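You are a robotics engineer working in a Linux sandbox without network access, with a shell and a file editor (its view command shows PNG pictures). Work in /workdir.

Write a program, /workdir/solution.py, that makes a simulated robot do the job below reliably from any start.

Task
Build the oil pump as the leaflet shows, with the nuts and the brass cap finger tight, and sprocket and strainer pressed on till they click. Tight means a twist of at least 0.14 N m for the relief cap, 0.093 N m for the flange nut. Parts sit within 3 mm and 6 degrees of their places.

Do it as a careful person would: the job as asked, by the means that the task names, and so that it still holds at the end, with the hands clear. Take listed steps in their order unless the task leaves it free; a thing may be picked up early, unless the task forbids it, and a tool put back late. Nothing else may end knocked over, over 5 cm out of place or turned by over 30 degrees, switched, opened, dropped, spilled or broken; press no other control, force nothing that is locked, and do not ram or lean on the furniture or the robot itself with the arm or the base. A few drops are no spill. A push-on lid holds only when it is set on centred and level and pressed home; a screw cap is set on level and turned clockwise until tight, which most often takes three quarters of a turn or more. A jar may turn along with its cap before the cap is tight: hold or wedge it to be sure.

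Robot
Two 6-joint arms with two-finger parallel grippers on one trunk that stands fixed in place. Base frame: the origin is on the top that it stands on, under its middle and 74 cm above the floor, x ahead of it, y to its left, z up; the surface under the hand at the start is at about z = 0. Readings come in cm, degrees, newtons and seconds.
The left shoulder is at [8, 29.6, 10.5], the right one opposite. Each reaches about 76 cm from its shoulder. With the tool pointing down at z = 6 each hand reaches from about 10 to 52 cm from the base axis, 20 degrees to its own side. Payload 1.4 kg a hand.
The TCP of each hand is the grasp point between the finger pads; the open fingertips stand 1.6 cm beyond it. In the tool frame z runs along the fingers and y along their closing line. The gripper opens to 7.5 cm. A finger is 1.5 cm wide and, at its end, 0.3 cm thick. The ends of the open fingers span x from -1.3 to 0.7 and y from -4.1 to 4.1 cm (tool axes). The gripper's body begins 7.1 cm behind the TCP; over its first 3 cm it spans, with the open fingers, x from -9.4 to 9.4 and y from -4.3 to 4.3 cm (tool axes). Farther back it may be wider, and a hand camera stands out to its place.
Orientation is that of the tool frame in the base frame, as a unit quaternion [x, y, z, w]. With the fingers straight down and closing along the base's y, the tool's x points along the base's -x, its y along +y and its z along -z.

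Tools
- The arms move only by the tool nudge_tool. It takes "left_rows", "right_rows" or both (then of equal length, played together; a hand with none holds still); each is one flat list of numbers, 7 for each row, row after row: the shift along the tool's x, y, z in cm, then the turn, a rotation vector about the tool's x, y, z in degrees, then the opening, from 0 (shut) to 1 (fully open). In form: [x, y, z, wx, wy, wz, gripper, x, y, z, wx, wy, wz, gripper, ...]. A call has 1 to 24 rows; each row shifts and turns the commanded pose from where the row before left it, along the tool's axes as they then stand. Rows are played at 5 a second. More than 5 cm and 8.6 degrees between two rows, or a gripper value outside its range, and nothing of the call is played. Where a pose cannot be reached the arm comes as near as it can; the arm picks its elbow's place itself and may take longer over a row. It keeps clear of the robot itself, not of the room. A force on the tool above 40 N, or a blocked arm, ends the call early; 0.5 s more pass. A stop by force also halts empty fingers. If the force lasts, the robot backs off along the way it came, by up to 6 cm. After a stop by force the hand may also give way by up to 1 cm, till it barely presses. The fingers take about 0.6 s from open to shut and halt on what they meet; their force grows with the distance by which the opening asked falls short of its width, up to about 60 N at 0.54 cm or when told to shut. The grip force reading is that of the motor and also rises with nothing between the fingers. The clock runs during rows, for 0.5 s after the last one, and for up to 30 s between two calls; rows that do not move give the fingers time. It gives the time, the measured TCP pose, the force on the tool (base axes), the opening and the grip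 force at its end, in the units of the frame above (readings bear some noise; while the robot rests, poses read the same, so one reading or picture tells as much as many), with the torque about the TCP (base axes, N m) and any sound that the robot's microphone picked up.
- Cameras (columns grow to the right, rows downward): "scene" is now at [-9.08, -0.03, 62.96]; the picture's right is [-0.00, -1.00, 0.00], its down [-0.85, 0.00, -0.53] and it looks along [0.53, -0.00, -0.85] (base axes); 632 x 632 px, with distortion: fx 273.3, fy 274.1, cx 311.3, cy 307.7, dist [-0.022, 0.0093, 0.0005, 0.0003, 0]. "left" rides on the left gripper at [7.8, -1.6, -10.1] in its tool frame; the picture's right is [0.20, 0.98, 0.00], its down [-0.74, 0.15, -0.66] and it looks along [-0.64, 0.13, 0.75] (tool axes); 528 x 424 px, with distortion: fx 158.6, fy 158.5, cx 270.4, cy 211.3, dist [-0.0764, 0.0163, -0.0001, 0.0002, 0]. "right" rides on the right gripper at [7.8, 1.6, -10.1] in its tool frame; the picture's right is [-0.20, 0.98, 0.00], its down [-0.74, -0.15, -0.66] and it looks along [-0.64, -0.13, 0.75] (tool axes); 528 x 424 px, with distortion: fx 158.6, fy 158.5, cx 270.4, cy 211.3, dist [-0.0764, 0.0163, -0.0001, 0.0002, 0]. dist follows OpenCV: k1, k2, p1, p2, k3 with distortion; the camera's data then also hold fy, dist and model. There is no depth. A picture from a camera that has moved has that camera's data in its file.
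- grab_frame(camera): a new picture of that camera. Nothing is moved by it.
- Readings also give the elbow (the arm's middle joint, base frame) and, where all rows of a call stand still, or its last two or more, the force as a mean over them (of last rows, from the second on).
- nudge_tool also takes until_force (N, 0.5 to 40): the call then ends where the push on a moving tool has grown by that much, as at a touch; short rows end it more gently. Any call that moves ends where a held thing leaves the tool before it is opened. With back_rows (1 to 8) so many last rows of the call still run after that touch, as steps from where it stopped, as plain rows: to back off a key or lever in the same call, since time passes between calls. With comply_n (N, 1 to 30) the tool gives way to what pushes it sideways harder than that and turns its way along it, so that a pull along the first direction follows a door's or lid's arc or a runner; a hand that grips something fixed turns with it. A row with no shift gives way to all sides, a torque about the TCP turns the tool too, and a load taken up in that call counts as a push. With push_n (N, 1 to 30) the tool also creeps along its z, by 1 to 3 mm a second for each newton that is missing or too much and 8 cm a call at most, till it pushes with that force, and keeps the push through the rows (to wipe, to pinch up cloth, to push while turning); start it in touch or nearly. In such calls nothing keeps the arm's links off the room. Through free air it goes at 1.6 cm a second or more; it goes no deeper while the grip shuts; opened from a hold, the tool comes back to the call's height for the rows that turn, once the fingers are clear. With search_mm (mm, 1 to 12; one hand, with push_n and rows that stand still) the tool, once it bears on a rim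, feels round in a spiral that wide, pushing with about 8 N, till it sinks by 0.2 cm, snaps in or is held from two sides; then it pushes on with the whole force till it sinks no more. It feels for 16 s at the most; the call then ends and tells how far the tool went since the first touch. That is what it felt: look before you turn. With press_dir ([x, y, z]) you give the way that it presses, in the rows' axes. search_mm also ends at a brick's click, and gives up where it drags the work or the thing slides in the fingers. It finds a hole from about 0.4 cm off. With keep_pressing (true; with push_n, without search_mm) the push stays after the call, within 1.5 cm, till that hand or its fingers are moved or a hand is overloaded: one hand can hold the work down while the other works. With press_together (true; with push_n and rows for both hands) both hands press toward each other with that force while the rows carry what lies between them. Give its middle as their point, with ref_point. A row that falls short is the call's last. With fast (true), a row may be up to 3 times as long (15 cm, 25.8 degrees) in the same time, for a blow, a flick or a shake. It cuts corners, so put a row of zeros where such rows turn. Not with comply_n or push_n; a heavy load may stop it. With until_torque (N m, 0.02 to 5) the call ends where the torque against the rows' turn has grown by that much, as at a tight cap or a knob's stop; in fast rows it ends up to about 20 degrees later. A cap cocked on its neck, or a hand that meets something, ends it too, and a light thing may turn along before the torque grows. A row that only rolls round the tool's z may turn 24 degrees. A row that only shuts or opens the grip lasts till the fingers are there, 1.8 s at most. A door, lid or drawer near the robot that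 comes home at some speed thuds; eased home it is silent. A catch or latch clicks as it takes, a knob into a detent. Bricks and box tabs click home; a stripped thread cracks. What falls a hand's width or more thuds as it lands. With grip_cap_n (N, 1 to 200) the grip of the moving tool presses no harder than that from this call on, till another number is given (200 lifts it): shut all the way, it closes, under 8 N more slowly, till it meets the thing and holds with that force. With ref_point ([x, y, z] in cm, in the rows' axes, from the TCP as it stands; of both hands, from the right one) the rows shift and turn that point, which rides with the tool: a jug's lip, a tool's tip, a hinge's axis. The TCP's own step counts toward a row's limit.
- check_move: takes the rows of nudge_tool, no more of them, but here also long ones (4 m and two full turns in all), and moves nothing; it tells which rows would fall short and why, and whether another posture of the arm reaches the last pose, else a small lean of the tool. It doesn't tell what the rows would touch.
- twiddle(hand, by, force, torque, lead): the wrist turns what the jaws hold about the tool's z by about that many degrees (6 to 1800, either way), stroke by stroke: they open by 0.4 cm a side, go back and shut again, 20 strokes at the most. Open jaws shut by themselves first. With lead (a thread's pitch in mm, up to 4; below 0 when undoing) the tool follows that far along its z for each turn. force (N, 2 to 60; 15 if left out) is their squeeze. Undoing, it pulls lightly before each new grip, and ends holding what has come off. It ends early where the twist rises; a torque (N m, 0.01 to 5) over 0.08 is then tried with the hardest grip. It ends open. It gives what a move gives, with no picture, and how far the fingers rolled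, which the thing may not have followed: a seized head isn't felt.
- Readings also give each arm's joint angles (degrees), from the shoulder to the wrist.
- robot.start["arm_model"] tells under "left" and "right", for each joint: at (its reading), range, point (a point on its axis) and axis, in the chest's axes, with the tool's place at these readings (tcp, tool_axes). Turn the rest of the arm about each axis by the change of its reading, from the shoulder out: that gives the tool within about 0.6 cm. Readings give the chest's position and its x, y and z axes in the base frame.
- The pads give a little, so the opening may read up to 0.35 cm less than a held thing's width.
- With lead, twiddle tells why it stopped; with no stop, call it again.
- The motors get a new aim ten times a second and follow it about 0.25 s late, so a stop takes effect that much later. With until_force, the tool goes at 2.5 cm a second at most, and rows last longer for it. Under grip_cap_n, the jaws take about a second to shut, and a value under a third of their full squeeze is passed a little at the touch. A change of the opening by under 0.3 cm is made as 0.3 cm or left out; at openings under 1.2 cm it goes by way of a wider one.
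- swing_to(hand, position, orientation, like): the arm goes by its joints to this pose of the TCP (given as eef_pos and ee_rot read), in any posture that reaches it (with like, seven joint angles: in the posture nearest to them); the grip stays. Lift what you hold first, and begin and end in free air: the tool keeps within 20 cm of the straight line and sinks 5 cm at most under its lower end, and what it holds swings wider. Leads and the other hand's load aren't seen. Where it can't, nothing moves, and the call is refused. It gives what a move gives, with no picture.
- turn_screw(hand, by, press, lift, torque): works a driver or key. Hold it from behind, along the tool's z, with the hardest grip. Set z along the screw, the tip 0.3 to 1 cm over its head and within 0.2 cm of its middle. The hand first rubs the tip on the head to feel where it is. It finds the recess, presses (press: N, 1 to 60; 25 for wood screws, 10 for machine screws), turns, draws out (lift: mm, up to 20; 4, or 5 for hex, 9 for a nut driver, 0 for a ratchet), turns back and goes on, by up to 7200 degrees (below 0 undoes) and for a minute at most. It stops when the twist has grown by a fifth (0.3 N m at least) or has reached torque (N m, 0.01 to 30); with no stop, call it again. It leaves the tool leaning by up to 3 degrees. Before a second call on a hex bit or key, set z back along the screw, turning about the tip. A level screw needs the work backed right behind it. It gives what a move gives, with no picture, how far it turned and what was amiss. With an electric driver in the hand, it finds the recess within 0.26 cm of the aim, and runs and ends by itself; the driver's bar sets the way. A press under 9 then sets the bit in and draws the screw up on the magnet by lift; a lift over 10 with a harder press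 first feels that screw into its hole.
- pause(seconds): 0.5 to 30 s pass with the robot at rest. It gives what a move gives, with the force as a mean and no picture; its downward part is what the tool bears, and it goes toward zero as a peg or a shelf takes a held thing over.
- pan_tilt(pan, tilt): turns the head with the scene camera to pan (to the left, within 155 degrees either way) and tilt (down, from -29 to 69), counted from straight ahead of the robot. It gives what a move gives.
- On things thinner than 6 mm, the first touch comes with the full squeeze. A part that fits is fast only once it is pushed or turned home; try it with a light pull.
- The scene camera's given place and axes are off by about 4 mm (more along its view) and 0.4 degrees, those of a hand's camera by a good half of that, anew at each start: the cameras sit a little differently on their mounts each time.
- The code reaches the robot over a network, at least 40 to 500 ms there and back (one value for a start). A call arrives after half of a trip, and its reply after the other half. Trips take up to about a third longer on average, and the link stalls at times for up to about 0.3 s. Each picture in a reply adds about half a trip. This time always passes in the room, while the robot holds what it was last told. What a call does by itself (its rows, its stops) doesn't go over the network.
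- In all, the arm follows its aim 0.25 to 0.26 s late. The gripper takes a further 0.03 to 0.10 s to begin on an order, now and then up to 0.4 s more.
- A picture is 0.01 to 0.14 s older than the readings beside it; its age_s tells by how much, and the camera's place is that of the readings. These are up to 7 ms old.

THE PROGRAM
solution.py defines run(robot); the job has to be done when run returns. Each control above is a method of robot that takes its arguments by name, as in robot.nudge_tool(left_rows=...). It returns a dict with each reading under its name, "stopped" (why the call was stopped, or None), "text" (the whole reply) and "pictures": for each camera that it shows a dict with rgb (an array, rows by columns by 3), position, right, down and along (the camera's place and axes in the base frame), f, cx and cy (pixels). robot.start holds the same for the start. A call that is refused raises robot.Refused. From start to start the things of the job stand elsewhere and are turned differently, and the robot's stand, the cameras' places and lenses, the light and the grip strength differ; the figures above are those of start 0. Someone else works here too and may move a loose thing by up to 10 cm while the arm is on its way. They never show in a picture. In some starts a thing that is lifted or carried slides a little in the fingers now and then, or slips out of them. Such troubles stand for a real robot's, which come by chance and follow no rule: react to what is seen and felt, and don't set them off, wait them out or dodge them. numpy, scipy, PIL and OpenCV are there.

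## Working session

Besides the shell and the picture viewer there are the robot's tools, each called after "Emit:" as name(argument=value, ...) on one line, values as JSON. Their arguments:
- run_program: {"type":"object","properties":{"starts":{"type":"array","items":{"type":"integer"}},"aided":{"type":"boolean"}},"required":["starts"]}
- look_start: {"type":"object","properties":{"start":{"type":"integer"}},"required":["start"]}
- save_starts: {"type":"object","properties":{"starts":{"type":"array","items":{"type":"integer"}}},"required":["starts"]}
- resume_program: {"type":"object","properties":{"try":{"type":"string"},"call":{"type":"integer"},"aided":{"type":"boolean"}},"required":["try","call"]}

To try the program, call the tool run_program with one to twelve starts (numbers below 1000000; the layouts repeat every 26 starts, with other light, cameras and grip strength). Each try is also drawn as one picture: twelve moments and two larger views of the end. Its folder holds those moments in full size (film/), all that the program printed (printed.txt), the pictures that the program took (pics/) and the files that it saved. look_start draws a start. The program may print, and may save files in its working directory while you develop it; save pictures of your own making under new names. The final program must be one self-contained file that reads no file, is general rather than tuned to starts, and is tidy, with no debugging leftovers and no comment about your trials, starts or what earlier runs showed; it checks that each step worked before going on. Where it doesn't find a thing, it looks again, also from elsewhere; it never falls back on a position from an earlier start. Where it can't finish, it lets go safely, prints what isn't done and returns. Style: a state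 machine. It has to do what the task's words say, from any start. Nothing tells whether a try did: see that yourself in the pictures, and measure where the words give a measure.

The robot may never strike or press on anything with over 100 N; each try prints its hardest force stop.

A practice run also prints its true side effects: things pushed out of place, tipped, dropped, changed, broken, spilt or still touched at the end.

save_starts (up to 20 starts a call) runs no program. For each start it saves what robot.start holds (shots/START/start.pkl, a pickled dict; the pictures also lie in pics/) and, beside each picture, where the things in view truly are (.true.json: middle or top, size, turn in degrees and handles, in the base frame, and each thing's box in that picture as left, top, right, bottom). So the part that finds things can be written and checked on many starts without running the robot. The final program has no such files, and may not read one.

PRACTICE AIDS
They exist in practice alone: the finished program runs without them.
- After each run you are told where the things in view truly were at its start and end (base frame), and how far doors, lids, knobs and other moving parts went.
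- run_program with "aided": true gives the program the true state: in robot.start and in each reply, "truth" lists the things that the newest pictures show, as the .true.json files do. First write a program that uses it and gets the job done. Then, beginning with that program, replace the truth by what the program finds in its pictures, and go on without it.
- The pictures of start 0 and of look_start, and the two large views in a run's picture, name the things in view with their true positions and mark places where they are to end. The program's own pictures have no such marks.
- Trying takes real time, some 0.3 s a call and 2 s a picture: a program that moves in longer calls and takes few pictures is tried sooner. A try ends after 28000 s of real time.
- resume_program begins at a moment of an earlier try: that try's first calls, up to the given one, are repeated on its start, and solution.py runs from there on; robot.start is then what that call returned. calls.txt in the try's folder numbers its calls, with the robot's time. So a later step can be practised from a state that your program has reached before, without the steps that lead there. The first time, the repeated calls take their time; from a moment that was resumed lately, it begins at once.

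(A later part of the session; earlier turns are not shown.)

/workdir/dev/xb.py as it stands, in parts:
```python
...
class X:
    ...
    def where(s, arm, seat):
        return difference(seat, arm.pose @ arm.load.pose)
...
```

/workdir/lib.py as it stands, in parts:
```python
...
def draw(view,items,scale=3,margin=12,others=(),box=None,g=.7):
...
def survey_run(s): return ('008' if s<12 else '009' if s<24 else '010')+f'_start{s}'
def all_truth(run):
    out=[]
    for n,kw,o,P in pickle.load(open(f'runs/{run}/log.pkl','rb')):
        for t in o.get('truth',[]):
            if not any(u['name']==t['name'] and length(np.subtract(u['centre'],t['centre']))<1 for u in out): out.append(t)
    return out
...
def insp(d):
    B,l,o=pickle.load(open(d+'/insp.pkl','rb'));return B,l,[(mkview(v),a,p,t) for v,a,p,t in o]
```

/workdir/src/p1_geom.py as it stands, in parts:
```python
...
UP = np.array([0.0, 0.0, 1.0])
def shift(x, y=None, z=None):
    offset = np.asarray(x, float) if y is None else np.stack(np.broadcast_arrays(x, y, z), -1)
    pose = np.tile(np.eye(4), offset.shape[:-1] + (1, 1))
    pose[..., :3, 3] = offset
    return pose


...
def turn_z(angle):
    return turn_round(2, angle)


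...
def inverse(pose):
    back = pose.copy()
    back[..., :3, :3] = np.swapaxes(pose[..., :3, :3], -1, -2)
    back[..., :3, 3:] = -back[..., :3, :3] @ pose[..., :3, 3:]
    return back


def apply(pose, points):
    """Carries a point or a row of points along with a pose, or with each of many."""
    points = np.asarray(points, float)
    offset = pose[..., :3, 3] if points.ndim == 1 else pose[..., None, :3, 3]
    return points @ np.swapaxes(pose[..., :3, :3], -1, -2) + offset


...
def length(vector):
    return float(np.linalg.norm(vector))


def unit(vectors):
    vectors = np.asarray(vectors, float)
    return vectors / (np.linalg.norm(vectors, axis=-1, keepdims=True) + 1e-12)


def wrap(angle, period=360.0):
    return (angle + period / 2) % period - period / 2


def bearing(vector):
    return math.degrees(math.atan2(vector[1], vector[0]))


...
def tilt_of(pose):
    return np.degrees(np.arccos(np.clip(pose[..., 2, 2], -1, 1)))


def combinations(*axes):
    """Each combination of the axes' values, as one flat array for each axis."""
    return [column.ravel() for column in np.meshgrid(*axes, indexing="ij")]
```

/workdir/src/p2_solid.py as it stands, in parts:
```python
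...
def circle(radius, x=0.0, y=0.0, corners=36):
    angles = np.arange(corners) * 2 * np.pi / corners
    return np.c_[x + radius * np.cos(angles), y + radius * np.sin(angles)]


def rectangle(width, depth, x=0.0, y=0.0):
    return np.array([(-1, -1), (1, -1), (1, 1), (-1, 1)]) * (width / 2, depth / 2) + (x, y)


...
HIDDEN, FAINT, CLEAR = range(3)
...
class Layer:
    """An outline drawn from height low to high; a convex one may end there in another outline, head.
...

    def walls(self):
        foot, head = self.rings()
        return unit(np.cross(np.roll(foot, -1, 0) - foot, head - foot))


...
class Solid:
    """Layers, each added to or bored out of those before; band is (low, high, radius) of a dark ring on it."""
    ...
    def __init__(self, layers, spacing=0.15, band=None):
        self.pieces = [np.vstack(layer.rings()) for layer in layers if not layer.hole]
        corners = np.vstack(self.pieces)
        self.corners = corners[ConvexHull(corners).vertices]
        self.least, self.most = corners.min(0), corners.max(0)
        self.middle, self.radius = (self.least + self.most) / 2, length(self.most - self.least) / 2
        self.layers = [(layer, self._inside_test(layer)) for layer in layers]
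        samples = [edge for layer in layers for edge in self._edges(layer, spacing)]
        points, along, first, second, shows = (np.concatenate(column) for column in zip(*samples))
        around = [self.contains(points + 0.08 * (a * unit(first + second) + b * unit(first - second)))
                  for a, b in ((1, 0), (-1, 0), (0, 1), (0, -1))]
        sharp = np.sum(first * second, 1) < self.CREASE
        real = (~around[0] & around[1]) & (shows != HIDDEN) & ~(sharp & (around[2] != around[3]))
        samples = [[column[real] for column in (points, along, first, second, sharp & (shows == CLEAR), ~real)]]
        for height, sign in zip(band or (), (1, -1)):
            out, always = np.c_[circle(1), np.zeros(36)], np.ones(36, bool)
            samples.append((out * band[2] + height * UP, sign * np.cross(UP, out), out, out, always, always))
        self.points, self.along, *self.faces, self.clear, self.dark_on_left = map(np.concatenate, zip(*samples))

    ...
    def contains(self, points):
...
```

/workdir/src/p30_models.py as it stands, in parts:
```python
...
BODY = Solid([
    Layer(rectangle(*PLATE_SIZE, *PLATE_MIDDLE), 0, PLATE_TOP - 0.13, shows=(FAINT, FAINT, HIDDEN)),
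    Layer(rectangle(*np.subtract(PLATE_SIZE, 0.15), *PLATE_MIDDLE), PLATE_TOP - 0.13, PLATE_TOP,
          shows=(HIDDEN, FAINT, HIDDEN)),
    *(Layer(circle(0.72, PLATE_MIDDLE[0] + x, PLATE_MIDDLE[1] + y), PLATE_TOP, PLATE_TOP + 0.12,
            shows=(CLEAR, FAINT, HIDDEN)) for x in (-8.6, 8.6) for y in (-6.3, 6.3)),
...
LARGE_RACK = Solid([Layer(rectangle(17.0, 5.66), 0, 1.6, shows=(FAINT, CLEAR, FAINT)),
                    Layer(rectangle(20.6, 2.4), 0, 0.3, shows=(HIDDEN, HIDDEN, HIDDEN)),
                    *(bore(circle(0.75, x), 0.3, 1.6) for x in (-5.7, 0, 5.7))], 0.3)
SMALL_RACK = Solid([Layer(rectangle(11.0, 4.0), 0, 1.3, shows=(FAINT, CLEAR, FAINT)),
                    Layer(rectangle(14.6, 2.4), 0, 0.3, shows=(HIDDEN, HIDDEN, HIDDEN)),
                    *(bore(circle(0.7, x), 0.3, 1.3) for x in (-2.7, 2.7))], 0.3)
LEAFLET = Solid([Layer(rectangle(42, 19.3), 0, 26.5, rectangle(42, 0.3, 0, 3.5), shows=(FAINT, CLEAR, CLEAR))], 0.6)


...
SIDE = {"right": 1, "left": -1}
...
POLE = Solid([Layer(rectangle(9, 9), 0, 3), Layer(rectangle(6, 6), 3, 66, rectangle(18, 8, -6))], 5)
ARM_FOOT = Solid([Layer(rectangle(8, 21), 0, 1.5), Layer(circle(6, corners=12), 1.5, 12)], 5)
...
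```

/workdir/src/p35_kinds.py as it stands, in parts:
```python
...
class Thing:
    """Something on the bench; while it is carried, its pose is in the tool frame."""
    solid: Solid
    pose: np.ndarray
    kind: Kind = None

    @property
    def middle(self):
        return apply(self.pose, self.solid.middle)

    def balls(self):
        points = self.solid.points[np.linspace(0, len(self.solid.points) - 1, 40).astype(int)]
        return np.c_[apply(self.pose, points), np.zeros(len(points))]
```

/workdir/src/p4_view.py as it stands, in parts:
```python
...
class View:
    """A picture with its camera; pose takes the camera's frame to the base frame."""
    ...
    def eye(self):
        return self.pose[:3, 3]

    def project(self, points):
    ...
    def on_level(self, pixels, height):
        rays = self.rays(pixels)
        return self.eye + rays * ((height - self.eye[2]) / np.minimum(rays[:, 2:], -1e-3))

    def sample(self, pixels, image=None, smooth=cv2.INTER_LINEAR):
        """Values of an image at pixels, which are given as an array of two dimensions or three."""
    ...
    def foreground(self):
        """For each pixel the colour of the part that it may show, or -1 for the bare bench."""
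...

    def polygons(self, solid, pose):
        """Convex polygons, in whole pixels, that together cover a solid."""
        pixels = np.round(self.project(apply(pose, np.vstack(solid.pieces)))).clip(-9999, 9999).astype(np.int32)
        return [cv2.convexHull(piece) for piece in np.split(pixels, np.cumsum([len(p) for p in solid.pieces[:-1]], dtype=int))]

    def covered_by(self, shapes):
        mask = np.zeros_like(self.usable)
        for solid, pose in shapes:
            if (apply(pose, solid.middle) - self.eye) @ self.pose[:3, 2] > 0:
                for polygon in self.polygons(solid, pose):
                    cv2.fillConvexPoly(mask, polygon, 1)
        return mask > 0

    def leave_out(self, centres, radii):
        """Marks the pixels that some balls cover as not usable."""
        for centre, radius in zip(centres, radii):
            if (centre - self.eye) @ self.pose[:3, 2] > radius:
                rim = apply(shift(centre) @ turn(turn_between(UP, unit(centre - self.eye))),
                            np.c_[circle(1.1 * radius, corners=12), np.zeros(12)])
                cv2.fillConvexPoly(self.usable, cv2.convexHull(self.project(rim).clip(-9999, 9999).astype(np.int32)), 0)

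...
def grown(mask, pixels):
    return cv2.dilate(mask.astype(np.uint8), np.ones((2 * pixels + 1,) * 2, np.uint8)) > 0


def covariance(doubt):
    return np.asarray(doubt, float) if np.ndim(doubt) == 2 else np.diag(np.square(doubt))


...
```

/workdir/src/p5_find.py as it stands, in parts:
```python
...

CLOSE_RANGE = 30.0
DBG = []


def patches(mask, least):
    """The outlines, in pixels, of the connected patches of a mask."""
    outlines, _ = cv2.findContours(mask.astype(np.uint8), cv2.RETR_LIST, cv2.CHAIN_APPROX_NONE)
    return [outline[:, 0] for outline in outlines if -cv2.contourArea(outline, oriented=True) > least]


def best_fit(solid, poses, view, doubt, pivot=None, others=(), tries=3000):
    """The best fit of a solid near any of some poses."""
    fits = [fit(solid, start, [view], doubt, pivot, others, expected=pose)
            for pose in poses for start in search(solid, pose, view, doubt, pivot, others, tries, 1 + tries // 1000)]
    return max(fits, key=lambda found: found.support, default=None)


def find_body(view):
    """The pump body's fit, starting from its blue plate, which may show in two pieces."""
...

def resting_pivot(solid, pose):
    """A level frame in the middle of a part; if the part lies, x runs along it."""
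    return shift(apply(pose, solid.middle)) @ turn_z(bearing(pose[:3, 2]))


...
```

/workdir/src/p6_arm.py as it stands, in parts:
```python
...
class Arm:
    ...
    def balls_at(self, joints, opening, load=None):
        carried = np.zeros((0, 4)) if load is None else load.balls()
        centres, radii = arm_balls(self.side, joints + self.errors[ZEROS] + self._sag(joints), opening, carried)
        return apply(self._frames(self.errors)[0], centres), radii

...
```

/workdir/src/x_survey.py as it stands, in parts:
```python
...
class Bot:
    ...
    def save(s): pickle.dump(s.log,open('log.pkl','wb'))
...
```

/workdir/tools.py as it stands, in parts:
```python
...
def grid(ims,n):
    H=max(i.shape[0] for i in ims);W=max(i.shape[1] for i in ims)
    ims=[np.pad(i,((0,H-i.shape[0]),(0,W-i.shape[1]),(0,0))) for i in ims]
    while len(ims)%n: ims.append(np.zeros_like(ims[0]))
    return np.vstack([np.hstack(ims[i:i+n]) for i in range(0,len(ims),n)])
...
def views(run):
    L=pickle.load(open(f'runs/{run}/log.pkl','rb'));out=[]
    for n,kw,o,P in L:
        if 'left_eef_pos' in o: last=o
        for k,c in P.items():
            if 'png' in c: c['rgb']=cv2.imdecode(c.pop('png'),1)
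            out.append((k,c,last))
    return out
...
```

View /workdir/tmp/a.png

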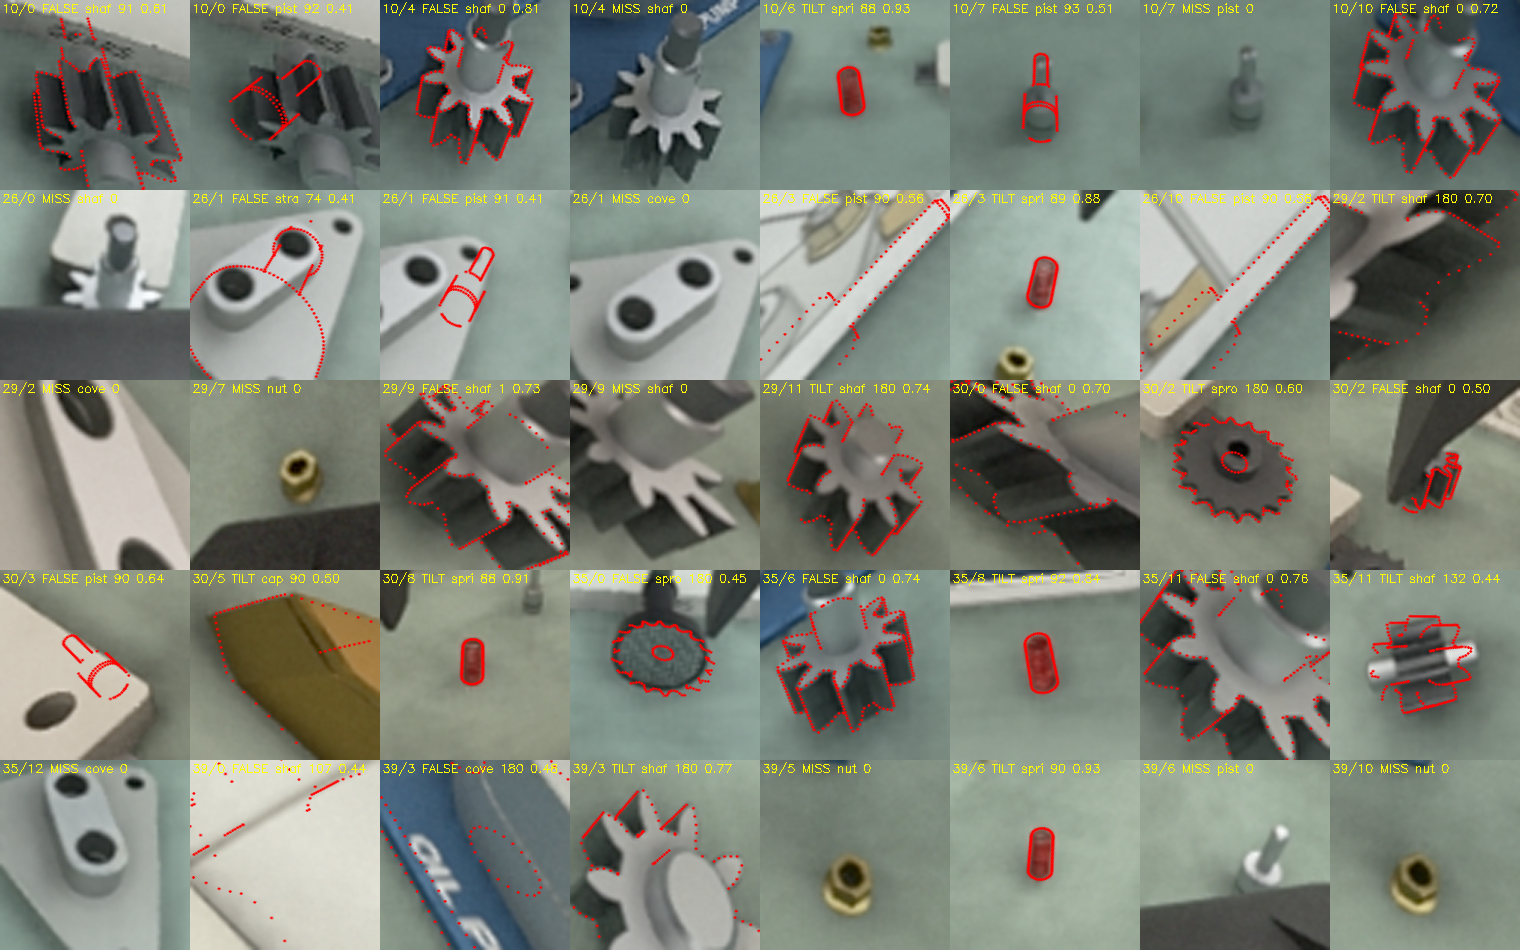

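```bash
cd /workdir && cat src/x_survey.py | head -50; python3 - <<'E'
from lib import *
ims=[]
for s in (1,4,11,13,24,25):
    V=views(survey_run(s))
    k,c,o=V[9]; print([ (V[i][0],V[i][2].get('head pan, tilt')) for i in (9,10,11)], o['left_joint angles'],o['right_joint angles'])
    ims.append(cv2.resize(V[9][1]['rgb'][:500],None,fx=.8,fy=.8,interpolation=cv2.INTER_AREA))
save('tmp/a.png',grid(ims,3))
E
```

```text
import numpy as np, cv2, pickle, json, time, math
from scipy.spatial.transform import Rotation as Rot
np.set_printoptions(suppress=True,linewidth=200)
def rv(v): return cv2.Rodrigues(np.asarray(v,float))[0]
def logm(R): return Rot.from_matrix(R).as_rotvec()
def Rz(d): return rv([0,0,np.radians(d)])
def Ry(d): return rv([0,np.radians(d),0])
def Rx(d): return rv([np.radians(d),0,0])
DOWN=np.diag([-1.,1,-1])
SG={'right':1,'left':-1}
LO=np.array([-148,-88,2,-88,2,-118.]);HI=np.array([173,118,175,88,178,118.])
CAMP={'left':np.array([7.83,-1.69,-10.08]),'right':np.array([7.77,1.5,-9.99])}
CAMZ={'left':np.array([-.643,.133,.754]),'right':np.array([-.643,-.133,.754])}
def fk(h,q):
    sg=SG[h]
    R=Rz(sg*q[0]);p=np.array([6,-30*sg,10.5])+R@[2,0,0]
    R=R@Ry(q[1]);p=p+R@[0,0,26.4]
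    R=R@Ry(q[2]-13.76);p=p+R@[0,0,25.22]
    R=R@Ry(q[3]+13.76);p=p+R@[0,0,7.4]
    R=R@Rx(sg*(q[4]-90))@Rz(sg*q[5]);p=p+R@[4.4,0,16.63]
    return p,R
def ik(h,p,R,m=2):
    sg=SG[h]; w=p-R@[4.4,0,16.63]-[6,-30*sg,10.5]
    a=math.degrees(math.atan2(w[1],w[0])); M=Rz(-a)@R
    t=-math.degrees(math.asin(M[1,2])); ph=math.degrees(math.atan2(M[0,2],M[2,2]))%360; ro=math.degrees(math.atan2(M[1,0],M[1,1]))
    r=math.hypot(w[0],w[1])-2-7.4*math.sin(math.radians(ph)); z=w[2]-7.4*math.cos(math.radians(ph))
    c=(r*r+z*z-26.4**2-25.22**2)/(2*26.4*25.22)
    if abs(c)>1: return None
    e=math.acos(c); s=math.degrees(math.atan2(r,z)-math.atan2(25.22*math.sin(e),26.4+25.22*c)); e=math.degrees(e)+13.76
    q=np.array([sg*a,s,e,ph-s-e,90+sg*t,sg*ro])
    return q if np.all(q>LO+m) and np.all(q<HI-m) else None

class Bot:
    def __init__(s,robot):
        s.r=robot; s.last=robot.start; s.log=[]; s.grip={'left':1.,'right':1.}
        s.cmd={h:s.pose(h) for h in SG}; s.keep('start',{},robot.start)
    def pose(s,h): return np.array(s.last[h+'_eef_pos']),Rot.from_quat(s.last[h+'_ee_rot']).as_matrix()
    def q(s,h): return np.array(s.last[h+'_joint angles'])[[0,1,3,4,5,6]]
    def keep(s,name,kw,o):
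        s.log.append((name,kw,{k:v for k,v in o.items() if k!='pictures'},{c:{k:v for k,v in p.items()} for c,p in (o.get('pictures') or {}).items()}))
        if 'left_eef_pos' in o: s.last=o
        return o
    def call(s,name,**kw):
        return s.keep(name,kw,getattr(s.r,name)(**kw))
    def play(s,h,poses,say=True,**kw):
        p0,R0=s.cmd[h];rows=[]
        for p,R in poses:
            rows.append(list(R0.T@(p-p0))+list(np.degrees(logm(R0.T@R)))+[s.grip[h]]);p0,R0=p,R
        for i in range(0,len(rows),24):
            o=s.call('nudge_tool',**{h+'_rows':[float(x) for r in rows[i:i+24] for x in r]},**kw)
[('scene', [-27.5, 54.0]), ('scene', [0.6, 54.0]), ('scene', [28.5, 54.0])] [1.0, -50.1, 0.0, 100.2, 30.2, 91.3, -0.8] [-1.2, -50.0, 0.0, 100.4, 30.0, 88.9, -0.1]
[('scene', [2.3, 54.0]), ('scene', [30.1, 53.9]), ('scene', [58.2, 53.9])] [-0.8, -49.7, 0.0, 99.7, 30.3, 89.4, 0.5] [-0.9, -49.6, 0.0, 99.7, 30.3, 89.3, -0.7]
[('scene', [20.0, 54.1]), ('scene', [47.9, 54.1]), ('scene', [75.9, 54.1])] [2.4, -50.1, 0.0, 100.6, 29.8, 92.5, -0.5] [-0.8, -49.9, 0.0, 99.8, 30.2, 89.2, 0.3]
[('scene', [13.8, 54.1]), ('scene', [41.7, 54.1]), ('scene', [69.6, 54.1])] [1.9, -49.9, 0.0, 100.1, 30.2, 91.8, -0.2] [-0.4, -49.6, 0.0, 99.7, 30.5, 89.7, -0.3]
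[('scene', [-37.6, 54.1]), ('scene', [-9.6, 54.1]), ('scene', [18.4, 54.1])] [-4.2, -50.5, 0.0, 100.2, 30.5, 86.0, 0.1] [0.8, -49.9, 0.0, 99.8, 30.4, 90.8, -0.1]
[('scene', [-16.0, 53.9]), ('scene', [11.8, 53.9]), ('scene', [39.8, 53.9])] [-2.3, -49.8, 0.0, 100.0, 29.9, 87.6, 0.2] [0.8, -50.1, 0.0, 100.0, 30.5, 90.6, 0.1]
```

View /workdir/tmp/a.png

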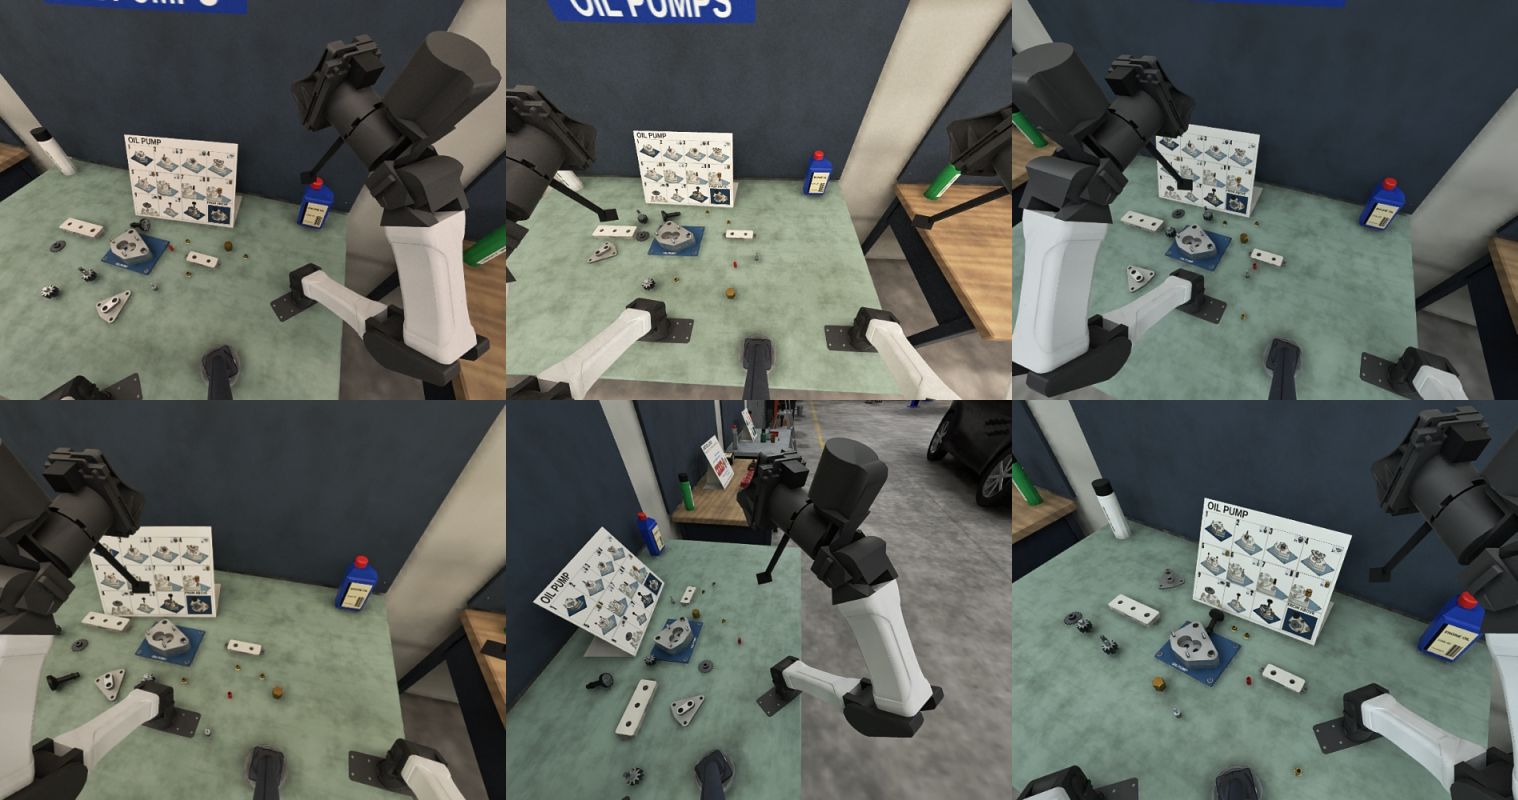

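```bash
cd /workdir && python3 - <<'E'
from lib import *
ims=[]
for d,i in (('26',3),('26',10),('39',0),('39',5),('39',10),('35',12)):
    B,l,O=insp('runs/018_start'+d); v,a,p,tr=O[i]
    sh=[(BODY,B),(LARGE_RACK,B@shift(-26.06,4.06,0)),(SMALL_RACK,B@shift(26,4.3,0))]+[(LEAFLET,x) for x in l]
    im=draw(v,sh,1,box=(0,0,528,300))
    fg=np.array([(0,0,0),(200,200,200),(255,200,0),(255,0,0)],np.uint8)[v.foreground[:300]+1][::-1,::-1]
    ims+=[np.vstack([im,fg])]
save('tmp/a.png',grid(ims,3))
E
```

```text
(no output)
```

View /workdir/tmp/a.png

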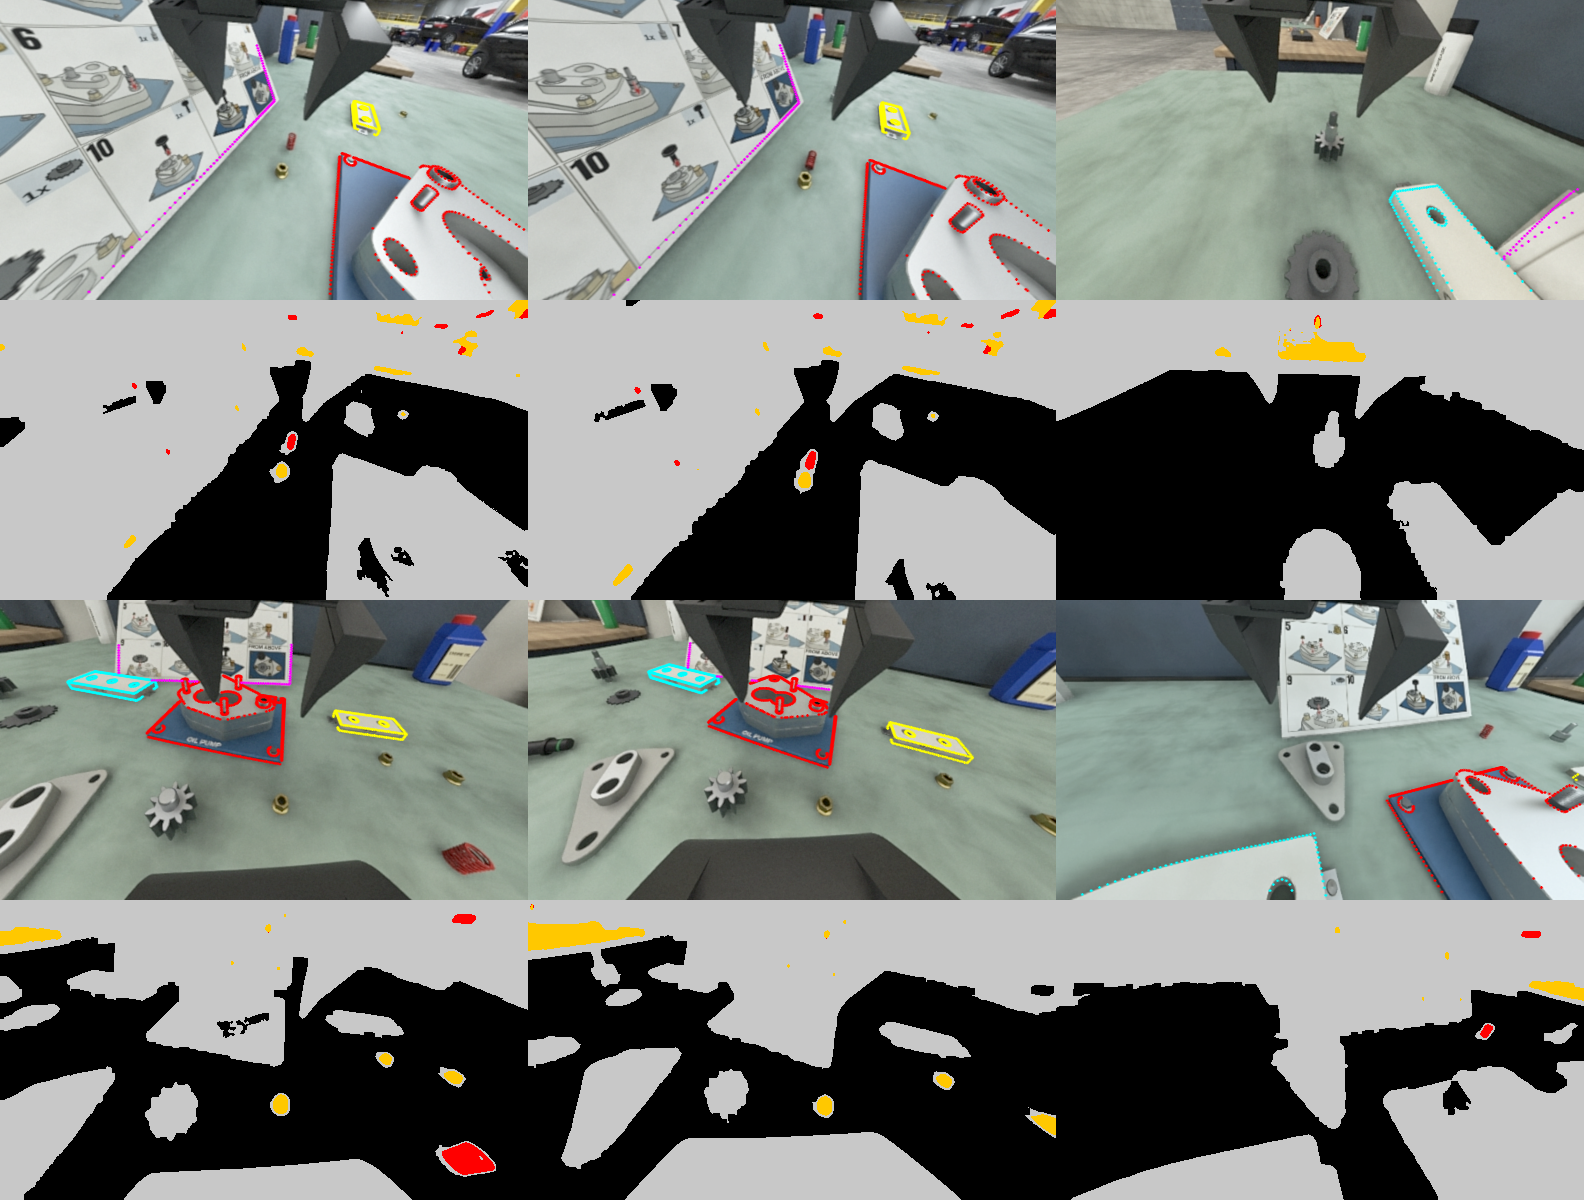

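```bash
cd /workdir && mkdir -p bak && cp -r src bak/src_0740 && python3 - <<'E'
import re
def sub(f,a,b):
    s=open(f).read(); assert s.count(a)==1,(f,a,s.count(a)); open(f,'w').write(s.replace(a,b))
sub('src/p2_solid.py','''    def walls(self):''','''    def shell(self):
        """Points on the walls, no more than a few cm apart."""
        rings = np.linspace(*self.rings(), 2 + int((self.high - self.low) / 3))
        turned_on = np.roll(rings, -1, 1)
        return np.linspace(rings, turned_on, 1 + int(np.abs(turned_on - rings).max() / 3), False).reshape(-1, 3)

    def walls(self):''')
sub('src/p2_solid.py','''        self.pieces = [np.vstack(layer.rings()) for layer in layers if not layer.hole]
        corners = np.vstack(self.pieces)
''','''        self.spacing = spacing
        self.pieces = [layer.shell() for layer in layers if not layer.hole]
        corners = np.vstack(self.pieces)
''')
sub('src/p30_models.py','''LEAFLET = Solid([Layer(rectangle(42, 19.3), 0, 26.5, rectangle(42, 0.3, 0, 3.5), shows=(FAINT, CLEAR, CLEAR))], 0.6)
''','''LEAFLET_SHEET = Layer(rectangle(42, 0.35, 0, -9.45), 0, 26.5, rectangle(42, 0.35, 0, 3.5), shows=(FAINT, FAINT, FAINT))
LEAFLET = Solid([LEAFLET_SHEET,
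                 Layer(rectangle(38, 19, 0, 0.15), 0, 24, rectangle(38, 0.3, 0, 2.5), shows=(HIDDEN, HIDDEN, HIDDEN))], 0.6)
BACK_WALL = Solid([Layer(rectangle(140, 4, 0, 42), 0, 80),
                   *(Layer(rectangle(16, 12, x, 34), 0, 24) for x in (-62, 62))], 5)
''')
s=open('src/p4_view.py').read()
a=s.index('    def polygons(');b=s.index('    def leave_out(')
s=s[:a]+'''    def polygons(self, solid, pose):
        """Convex polygons, in whole pixels, that together cover a solid."""
        points = apply(pose, np.vstack(solid.pieces))
        ahead = unit(points - self.eye) @ self.pose[:3, 2] > 0.3
        pixels = np.round(self.project(points)).astype(np.int32)
        piece = np.repeat(np.arange(len(solid.pieces)), [len(piece) for piece in solid.pieces])
        return [cv2.convexHull(pixels[ahead & (piece == number)]) for number in np.unique(piece[ahead])]

    def covered_by(self, shapes):
        mask = np.zeros_like(self.usable)
        for solid, pose in shapes:
            for polygon in self.polygons(solid, pose):
                cv2.fillConvexPoly(mask, polygon, 1)
        return mask > 0

'''+s[b:]
open('src/p4_view.py','w').write(s)

s=open('src/p5_find.py').read()
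s=s.replace('CLOSE_RANGE = 30.0\nDBG = []\n\n\n','')
a=s.index('def resting_pivot')
s=s[:a]+'''def find_leaflet(view, body):
    """The fit of the leaflet: a light sheet somewhere behind the pump, with darker things all round it."""
    greyer, _, lighter = np.moveaxis(view.colours, -1, 0)
    votes = cv2.blur(np.where((greyer > 0.05) & (lighter > -0.1), 1, -1).astype(np.float32) * view.usable, (5, 5))
    foot, head = (ring[:2] for ring in LEAFLET_SHEET.rings())
    across, up = (share[:, None] for share in combinations(*[np.r_[-0.06, np.linspace(0.04, 0.96, 14), 1.06]] * 2))
    points = foot[0] + across * (foot[1] - foot[0]) + up * (head[0] - foot[0])
    weights = np.where(np.maximum(np.abs(across - 0.5), np.abs(up - 0.5)) < 0.5, 1, -2)
    x, y, heading = combinations(np.arange(-20, 21, 1.5), np.arange(14, 38, 1.5), np.arange(-20, 21, 4))
    poses = body @ shift(x, y, 0) @ turn_z(heading)
    best = np.argmax(view.sample(view.project(apply(poses, points)), votes) @ weights)
    found = best_fit(LEAFLET, [poses[best]], view, (1.0, 1.0, 0.01, 0.01, 0.01, 3), others=[(BODY, body)])
    return found if found.support > 0.4 else None


def resting_pivot(solid, pose):
    """A level frame in the middle of a part; if the part lies, x runs along it."""
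    return shift(apply(pose, solid.middle)) @ turn_z(bearing(pose[:3, 2]))


def resting_doubt(kind, pose, place, heading):
    if 20 < tilt_of(pose) < 160:
        return covariance((place, place, 0.12, 3, 4, heading))
    return covariance((place, place, 0.06, 0.3, 0.3, heading if kind.period else 0.1))


def landed(view, pixel, kind, pose, shapes):
    """A resting pose, moved along the line of sight through a pixel onto whatever is there."""
    middle = apply(pose, kind.solid.middle)
    feet = view.on_level([pixel], np.arange(7.0, -0.01, -0.1)[:, None] + middle[2]) - middle[2] * UP
    borne = np.any([solid.contains(apply(inverse(place), feet - 0.06 * UP)) for solid, place in shapes], 0)
    return shift(feet[np.argmax(borne | (feet[:, 2] < 0.05))] - middle * (1, 1, 0)) @ pose


def match_silhouette(view, solid, pose, votes, corner):
    """The greatest sum of votes under a solid's silhouette, and the shift in pixels that gives it."""
    polygons = view.polygons(solid, pose) or [np.zeros((1, 1, 2), np.int32)]
    left, top, wide, high = cv2.boundingRect(np.vstack(polygons))
    if max(wide, high) > len(votes):
        return 0.0, np.zeros(2)
    template = np.zeros((high, wide), np.float32)
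    for polygon in polygons:
        cv2.fillConvexPoly(template, polygon - (left, top), 1)
    skip = np.maximum((len(votes) - np.array([wide, high])) // 2 - len(votes) // 6, 0)
    sums = cv2.matchTemplate(votes[skip[1]:len(votes) - skip[1], skip[0]:len(votes) - skip[0]], template, cv2.TM_CCORR)
    _, best, _, place = cv2.minMaxLoc(sums)
    return best, corner + skip + place - (left, top)


def guesses(view, blob, unseen, kinds, shapes):
    """Kinds and poses whose silhouette is like a blob of pixels, each with how like it is beside the best."""
    left, top, wide, high = cv2.boundingRect(blob.astype(np.uint8))
    centre, size = np.array([left + wide // 2, top + high // 2]), max(wide, high) * 3 // 2 + 6
    found = []
    for kind in kinds:
        own = blob & (view.foreground == kind.colour)
        if np.sum(~grown(~own, 1)) < 0.1 * blob.sum():
            continue
        votes = np.where(own, 1, np.where(unseen | (view.foreground >= 0), -0.1, -1)).astype(np.float32)
        votes = cv2.getRectSubPix(votes, (2 * size + 1,) * 2, centre.astype(float))
        for poses in kind.resting_poses:
            poses = landed(view, centre, kind, poses[0], shapes) @ inverse(poses[0]) @ poses
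            sums, offsets = zip(*(match_silhouette(view, kind.solid, pose, votes, centre - size) for pose in poses))
            peaks = np.flatnonzero((sums >= np.roll(sums, 1)) & (sums >= np.roll(sums, -1)))
            found += [(sums[k], kind, landed(view, centre + offsets[k], kind, poses[k], shapes))
                      for k in sorted(peaks, key=lambda k: -sums[k])[:4 if kind.period == 360 else 2]]
    best = max((guess[0] for guess in found), default=0)
    return [(score / best, kind, pose) for score, kind, pose in found if score > 0.7 * best > 0]


def identify(views, blob, unseen, kinds, shapes):
    """The part that best explains a blob in the first view and the edges there in all of them, or None."""
    options = [(0.0, None)]
    for likeness, kind, pose in guesses(views[0], blob, unseen, kinds, shapes):
        solid, pivot = kind.solid, resting_pivot(kind.solid, pose)
        first = best_fit(solid, [pose], views[0], resting_doubt(kind, pose, 0.15 + solid.radius / 20, 8), pivot, shapes, 1000)
        fits = [first] + [best_fit(solid, [first.pose], view, resting_doubt(kind, pose, 0.2, 2), pivot, shapes, 300)
                          for view in views[1:] if first.support > 0.3]
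        count = sum(found.count for found in fits)
        support = sum(found.support * found.count for found in fits) / (count + 1)
        merit = likeness ** 2 * (support - CHANCE_SUPPORT) * count * solid.spacing
        DBG.append((kind.name, round(float(tilt_of(pose))), round(likeness, 2), [round(f.support, 2) for f in fits], count, round(merit, 1)))
        options.append((merit * (1.0 if round(tilt_of(pose)) == kind.tilts[0] else 0.9),
                        Thing(solid, first.pose, kind, support)))
    return max(options, key=lambda option: option[0])[1]


def hidden_by(view, shapes, margin):
    """The pixels that cannot be used, or that show known shapes or come within a margin of them."""
    nudges = shift(*circle(margin, corners=4).T, 0)
    return grown(view.covered_by([(solid, nudge @ pose) for solid, pose in shapes for nudge in nudges])
                 | (view.usable == 0), 2)


def blobs(view, unseen):
    """Yields the blobs that stand out from the bench and have the size of parts, each with its place."""
    mask = grown(~grown(unseen | (view.foreground < 0), 1), 1)
    _, labels, stats, centres = cv2.connectedComponentsWithStats(mask.astype(np.uint8))
    for label in 1 + np.argsort(-stats[1:, cv2.CC_STAT_AREA]):
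        place = view.on_level([centres[label]], 1.2)[0]
        distance, depth = length(place - view.eye), (place - view.eye) @ view.pose[:3, 2]
        if 1.2 < stats[label, cv2.CC_STAT_AREA] * depth ** 3 / distance / np.prod(view.focal) < 250:
            yield labels == label, place


def find_parts(views, place, radius, kinds, shapes):
    """The parts that lie within a radius of a place, apart from the known shapes."""
    parts, shapes = [], list(shapes)
    unseen = hidden_by(views[0], shapes, 0.35)
    for _ in range(8):
        blob = next((blob for blob, spot in blobs(views[0], unseen) if length((spot - place)[:2]) < radius), None)
        if blob is None:
            break
        DBG.append(None)
        part = identify(views, blob, unseen, kinds, shapes)
        if part and part.support > CHANCE_SUPPORT + 0.08:
            parts.append(part)
            shapes.append((part.solid, part.pose))
            blob = grown(views[0].covered_by(shapes[-1:]), 4)
        unseen |= blob
    return parts
'''
s=s.replace("def patches(","CHANCE_SUPPORT = 0.3\nDBG = []\n\n\ndef patches(")
open('src/p5_find.py','w').write(s)
sub('src/p35_kinds.py','''    kind: Kind = None

''','''    kind: Kind = None
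    support: float = 1.0

''')
E
cat > dev/d7.py <<'E'
import sys,time; sys.path.insert(0,'/workdir')
from lib import *
ims=[];tot=miss=false=0
for s in range(26):
    V=views(survey_run(s)); k,c,o=V[10]; v=View(c); tr=all_truth(survey_run(s))
    B=find_body(v).pose
    for h in SIDE:
        a=Arm(None,o,h); v.leave_out(*a.balls_at(a.joints,7.5))
    t0=time.time();f=find_leaflet(v,B); L=[t for t in tr if t['name']=='leaflet'][0]
    sh=[(BODY,B),(LARGE_RACK,B@shift(-26.06,4.06,0)),(SMALL_RACK,B@shift(26,4.3,0)),(LEAFLET,f.pose),(POLE,np.eye(4)),(BACK_WALL,B)]+[(ARM_FOOT,shift(6,y,0)) for y in (-30,30)]
    un=hidden_by(v,sh,.35); sp=[p for b,p in blobs(v,un)]; q=apply(inverse(B),np.array(sp)); sp=np.array(sp)[(np.abs(q[:,0])<56)&(np.abs(q[:,1])<37)]
    ps=[t for t in tr if t['name']!='leaflet']; D=np.linalg.norm(np.array([t['centre'][:2] for t in ps])[:,None]-sp[:,:2],axis=-1)
    print(s,round(f.support,2),(f.pose[:2,3]-L['centre'][:2]).round(1),round(wrap(bearing(f.pose[:3,0])-L['yaw'])),'miss',[(t['name'].split()[1],t['centre'][:2]) for t,d in zip(ps,D.min(1)) if d>4],'false',q[(np.abs(q[:,0])<56)&(np.abs(q[:,1])<37)][D.min(0)>5,:2].round().tolist(),round(time.time()-t0,1))
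    if s in (0,4,11,13,24,25):
        im=v.rgb.copy(); im[un]//=2
        for u in v.project(sp): cv2.circle(im,tuple(u.astype(int)),9,(255,0,0))
        ims.append(im[100:460,60:580])
save('tmp/a.png',grid(ims,3))
E
python3 dev/d7.py
```

```text
Traceback (most recent call last):
  File "/workdir/dev/d7.py", line 11, in <module>
    un=hidden_by(v,sh,.35); sp=[p for b,p in blobs(v,un)]; q=apply(inverse(B),np.array(sp)); sp=np.array(sp)[(np.abs(q[:,0])<56)&(np.abs(q[:,1])<37)]
                                                             ~~~~~^^^^^^^^^^^^^^^^^^^^^^^^^
  File "/workdir/src/p1_geom.py", line 75, in apply
    return points @ np.swapaxes(pose[..., :3, :3], -1, -2) + offset
           ~~~~~~~^~~~~~~~~~~~~~~~~~~~~~~~~~~~~~~~~~~~~~~~
ValueError: matmul: Input operand 1 has a mismatch in its core dimension 0, with gufunc signature (n?,k),(k,m?)->(n?,m?) (size 3 is different from 0)
```

View /workdir/tmp/a.png

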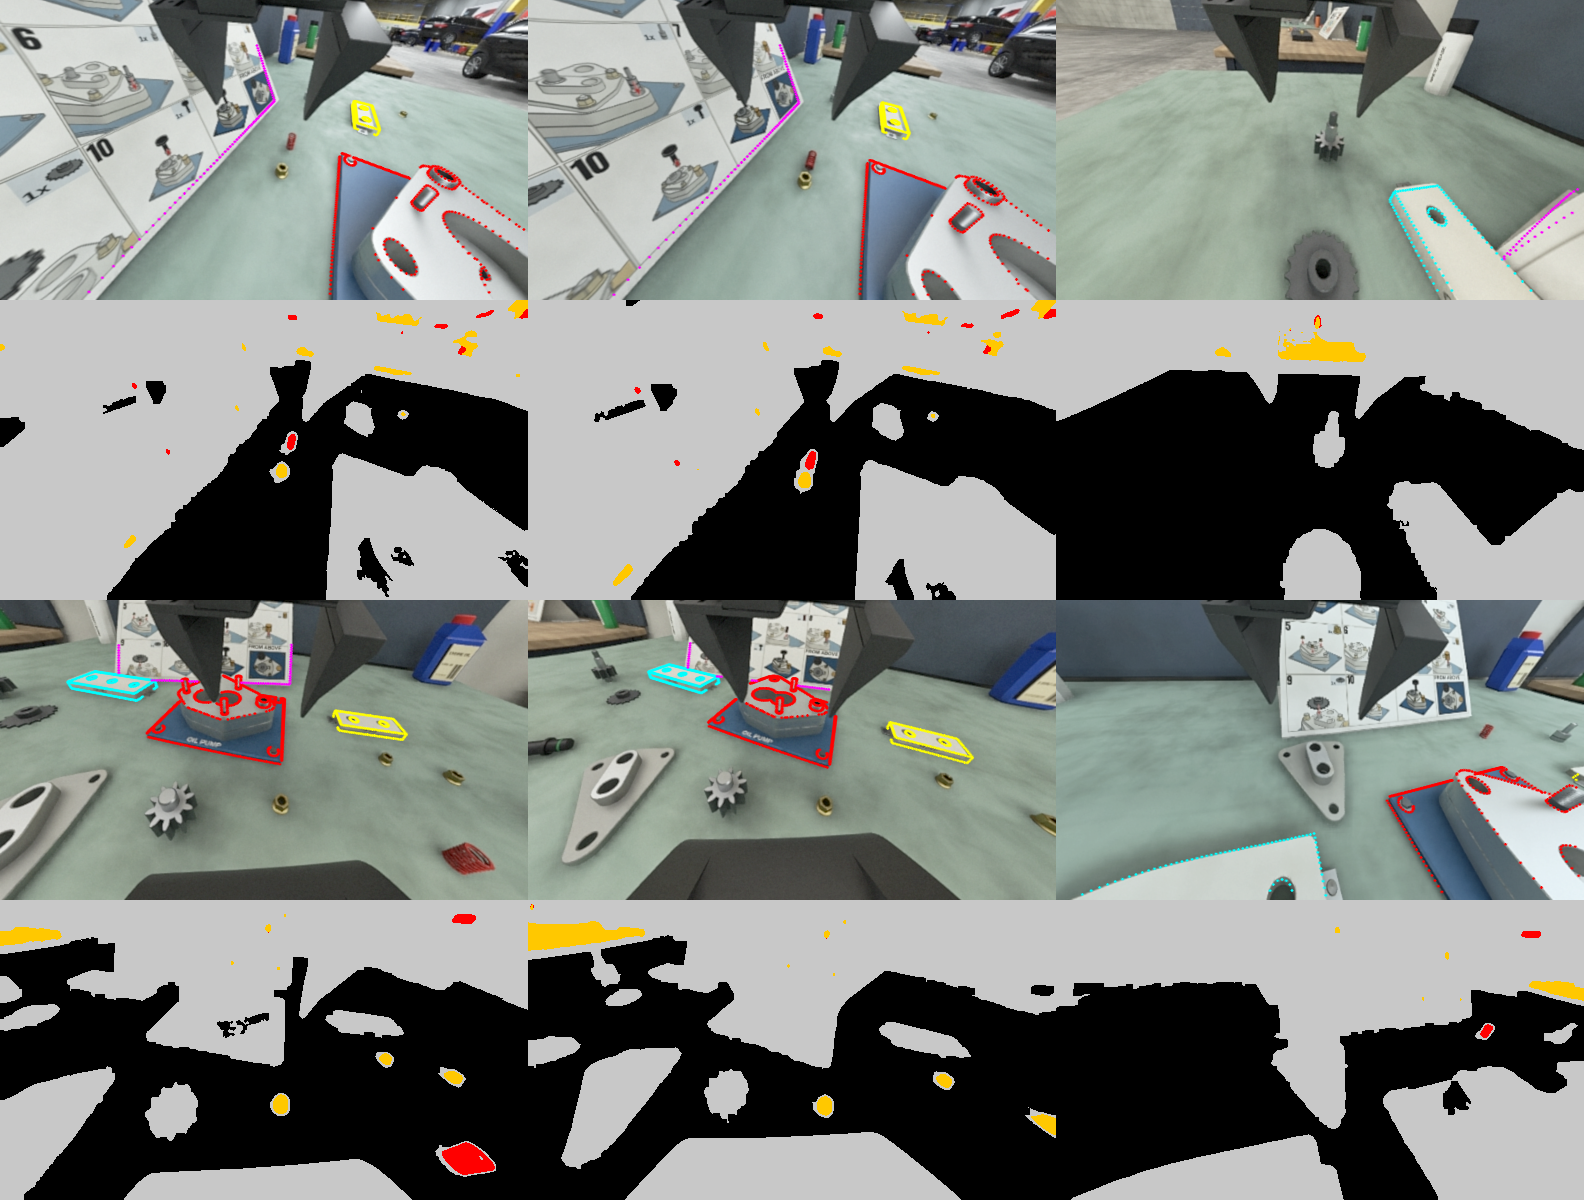

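```bash
cd /workdir && cat > ed.py <<'E'
def sub(f,a,b):
    s=open(f).read(); assert s.count(a)==1,(f,a,s.count(a)); open(f,'w').write(s.replace(a,b))
def between(f,a,b,new):
    s=open(f).read(); i=s.index(a); j=s.index(b,i) if b else len(s); open(f,'w').write(s[:i]+new+s[j:])
E
python3 - <<'E'
from ed import *
between('src/p30_models.py','POLE = ','ARM_FOOT','''POLE = Solid([Layer(rectangle(6, 6), 3, 66, rectangle(18, 8, -6))], 5)
POLE_FOOT = Solid([Layer(rectangle(10, 10), 0, 3)], 5)
''')
sub('dev/d7.py','(POLE,np','(POLE_FOOT,np')
E
python3 dev/d7.py
```

```text
0 0.65 [1.8 1.1] 0 miss [('grease', [18.4, 63.6]), ('grease', [18.4, 63.6])] false [[-43.0, -36.0], [0.0, 21.0], [-21.0, 34.0]] 0.6
1 0.67 [ 1.6 -1.5] 1 miss [('oil', [30.4, -51.6])] false [[10.0, 18.0], [30.0, 21.0], [24.0, 20.0], [19.0, 19.0]] 0.5
2 0.74 [ 1.5 -1.6] 0 miss [('oil', [23.3, -58.7])] false [[47.0, -32.0], [15.0, 21.0], [-16.0, 18.0], [-8.0, 19.0]] 0.5
3 0.73 [ 2.  -0.8] 1 miss [('spring', [43.9, 1.8]), ('oil', [68.0, -60.0]), ('grease', [68.0, 62.0]), ('grease', [68.0, 62.0])] false [[20.0, 19.0], [14.0, 19.0]] 0.6Traceback (most recent call last):
  File "/workdir/dev/d7.py", line 9, in <module>
    t0=time.time();f=find_leaflet(v,B); L=[t for t in tr if t['name']=='leaflet'][0]
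                                          ~~~~~~~~~~~~~~~~~~~~~~~~~~~~~~~~~~~~~~~^^^
IndexError: list index out of range
```

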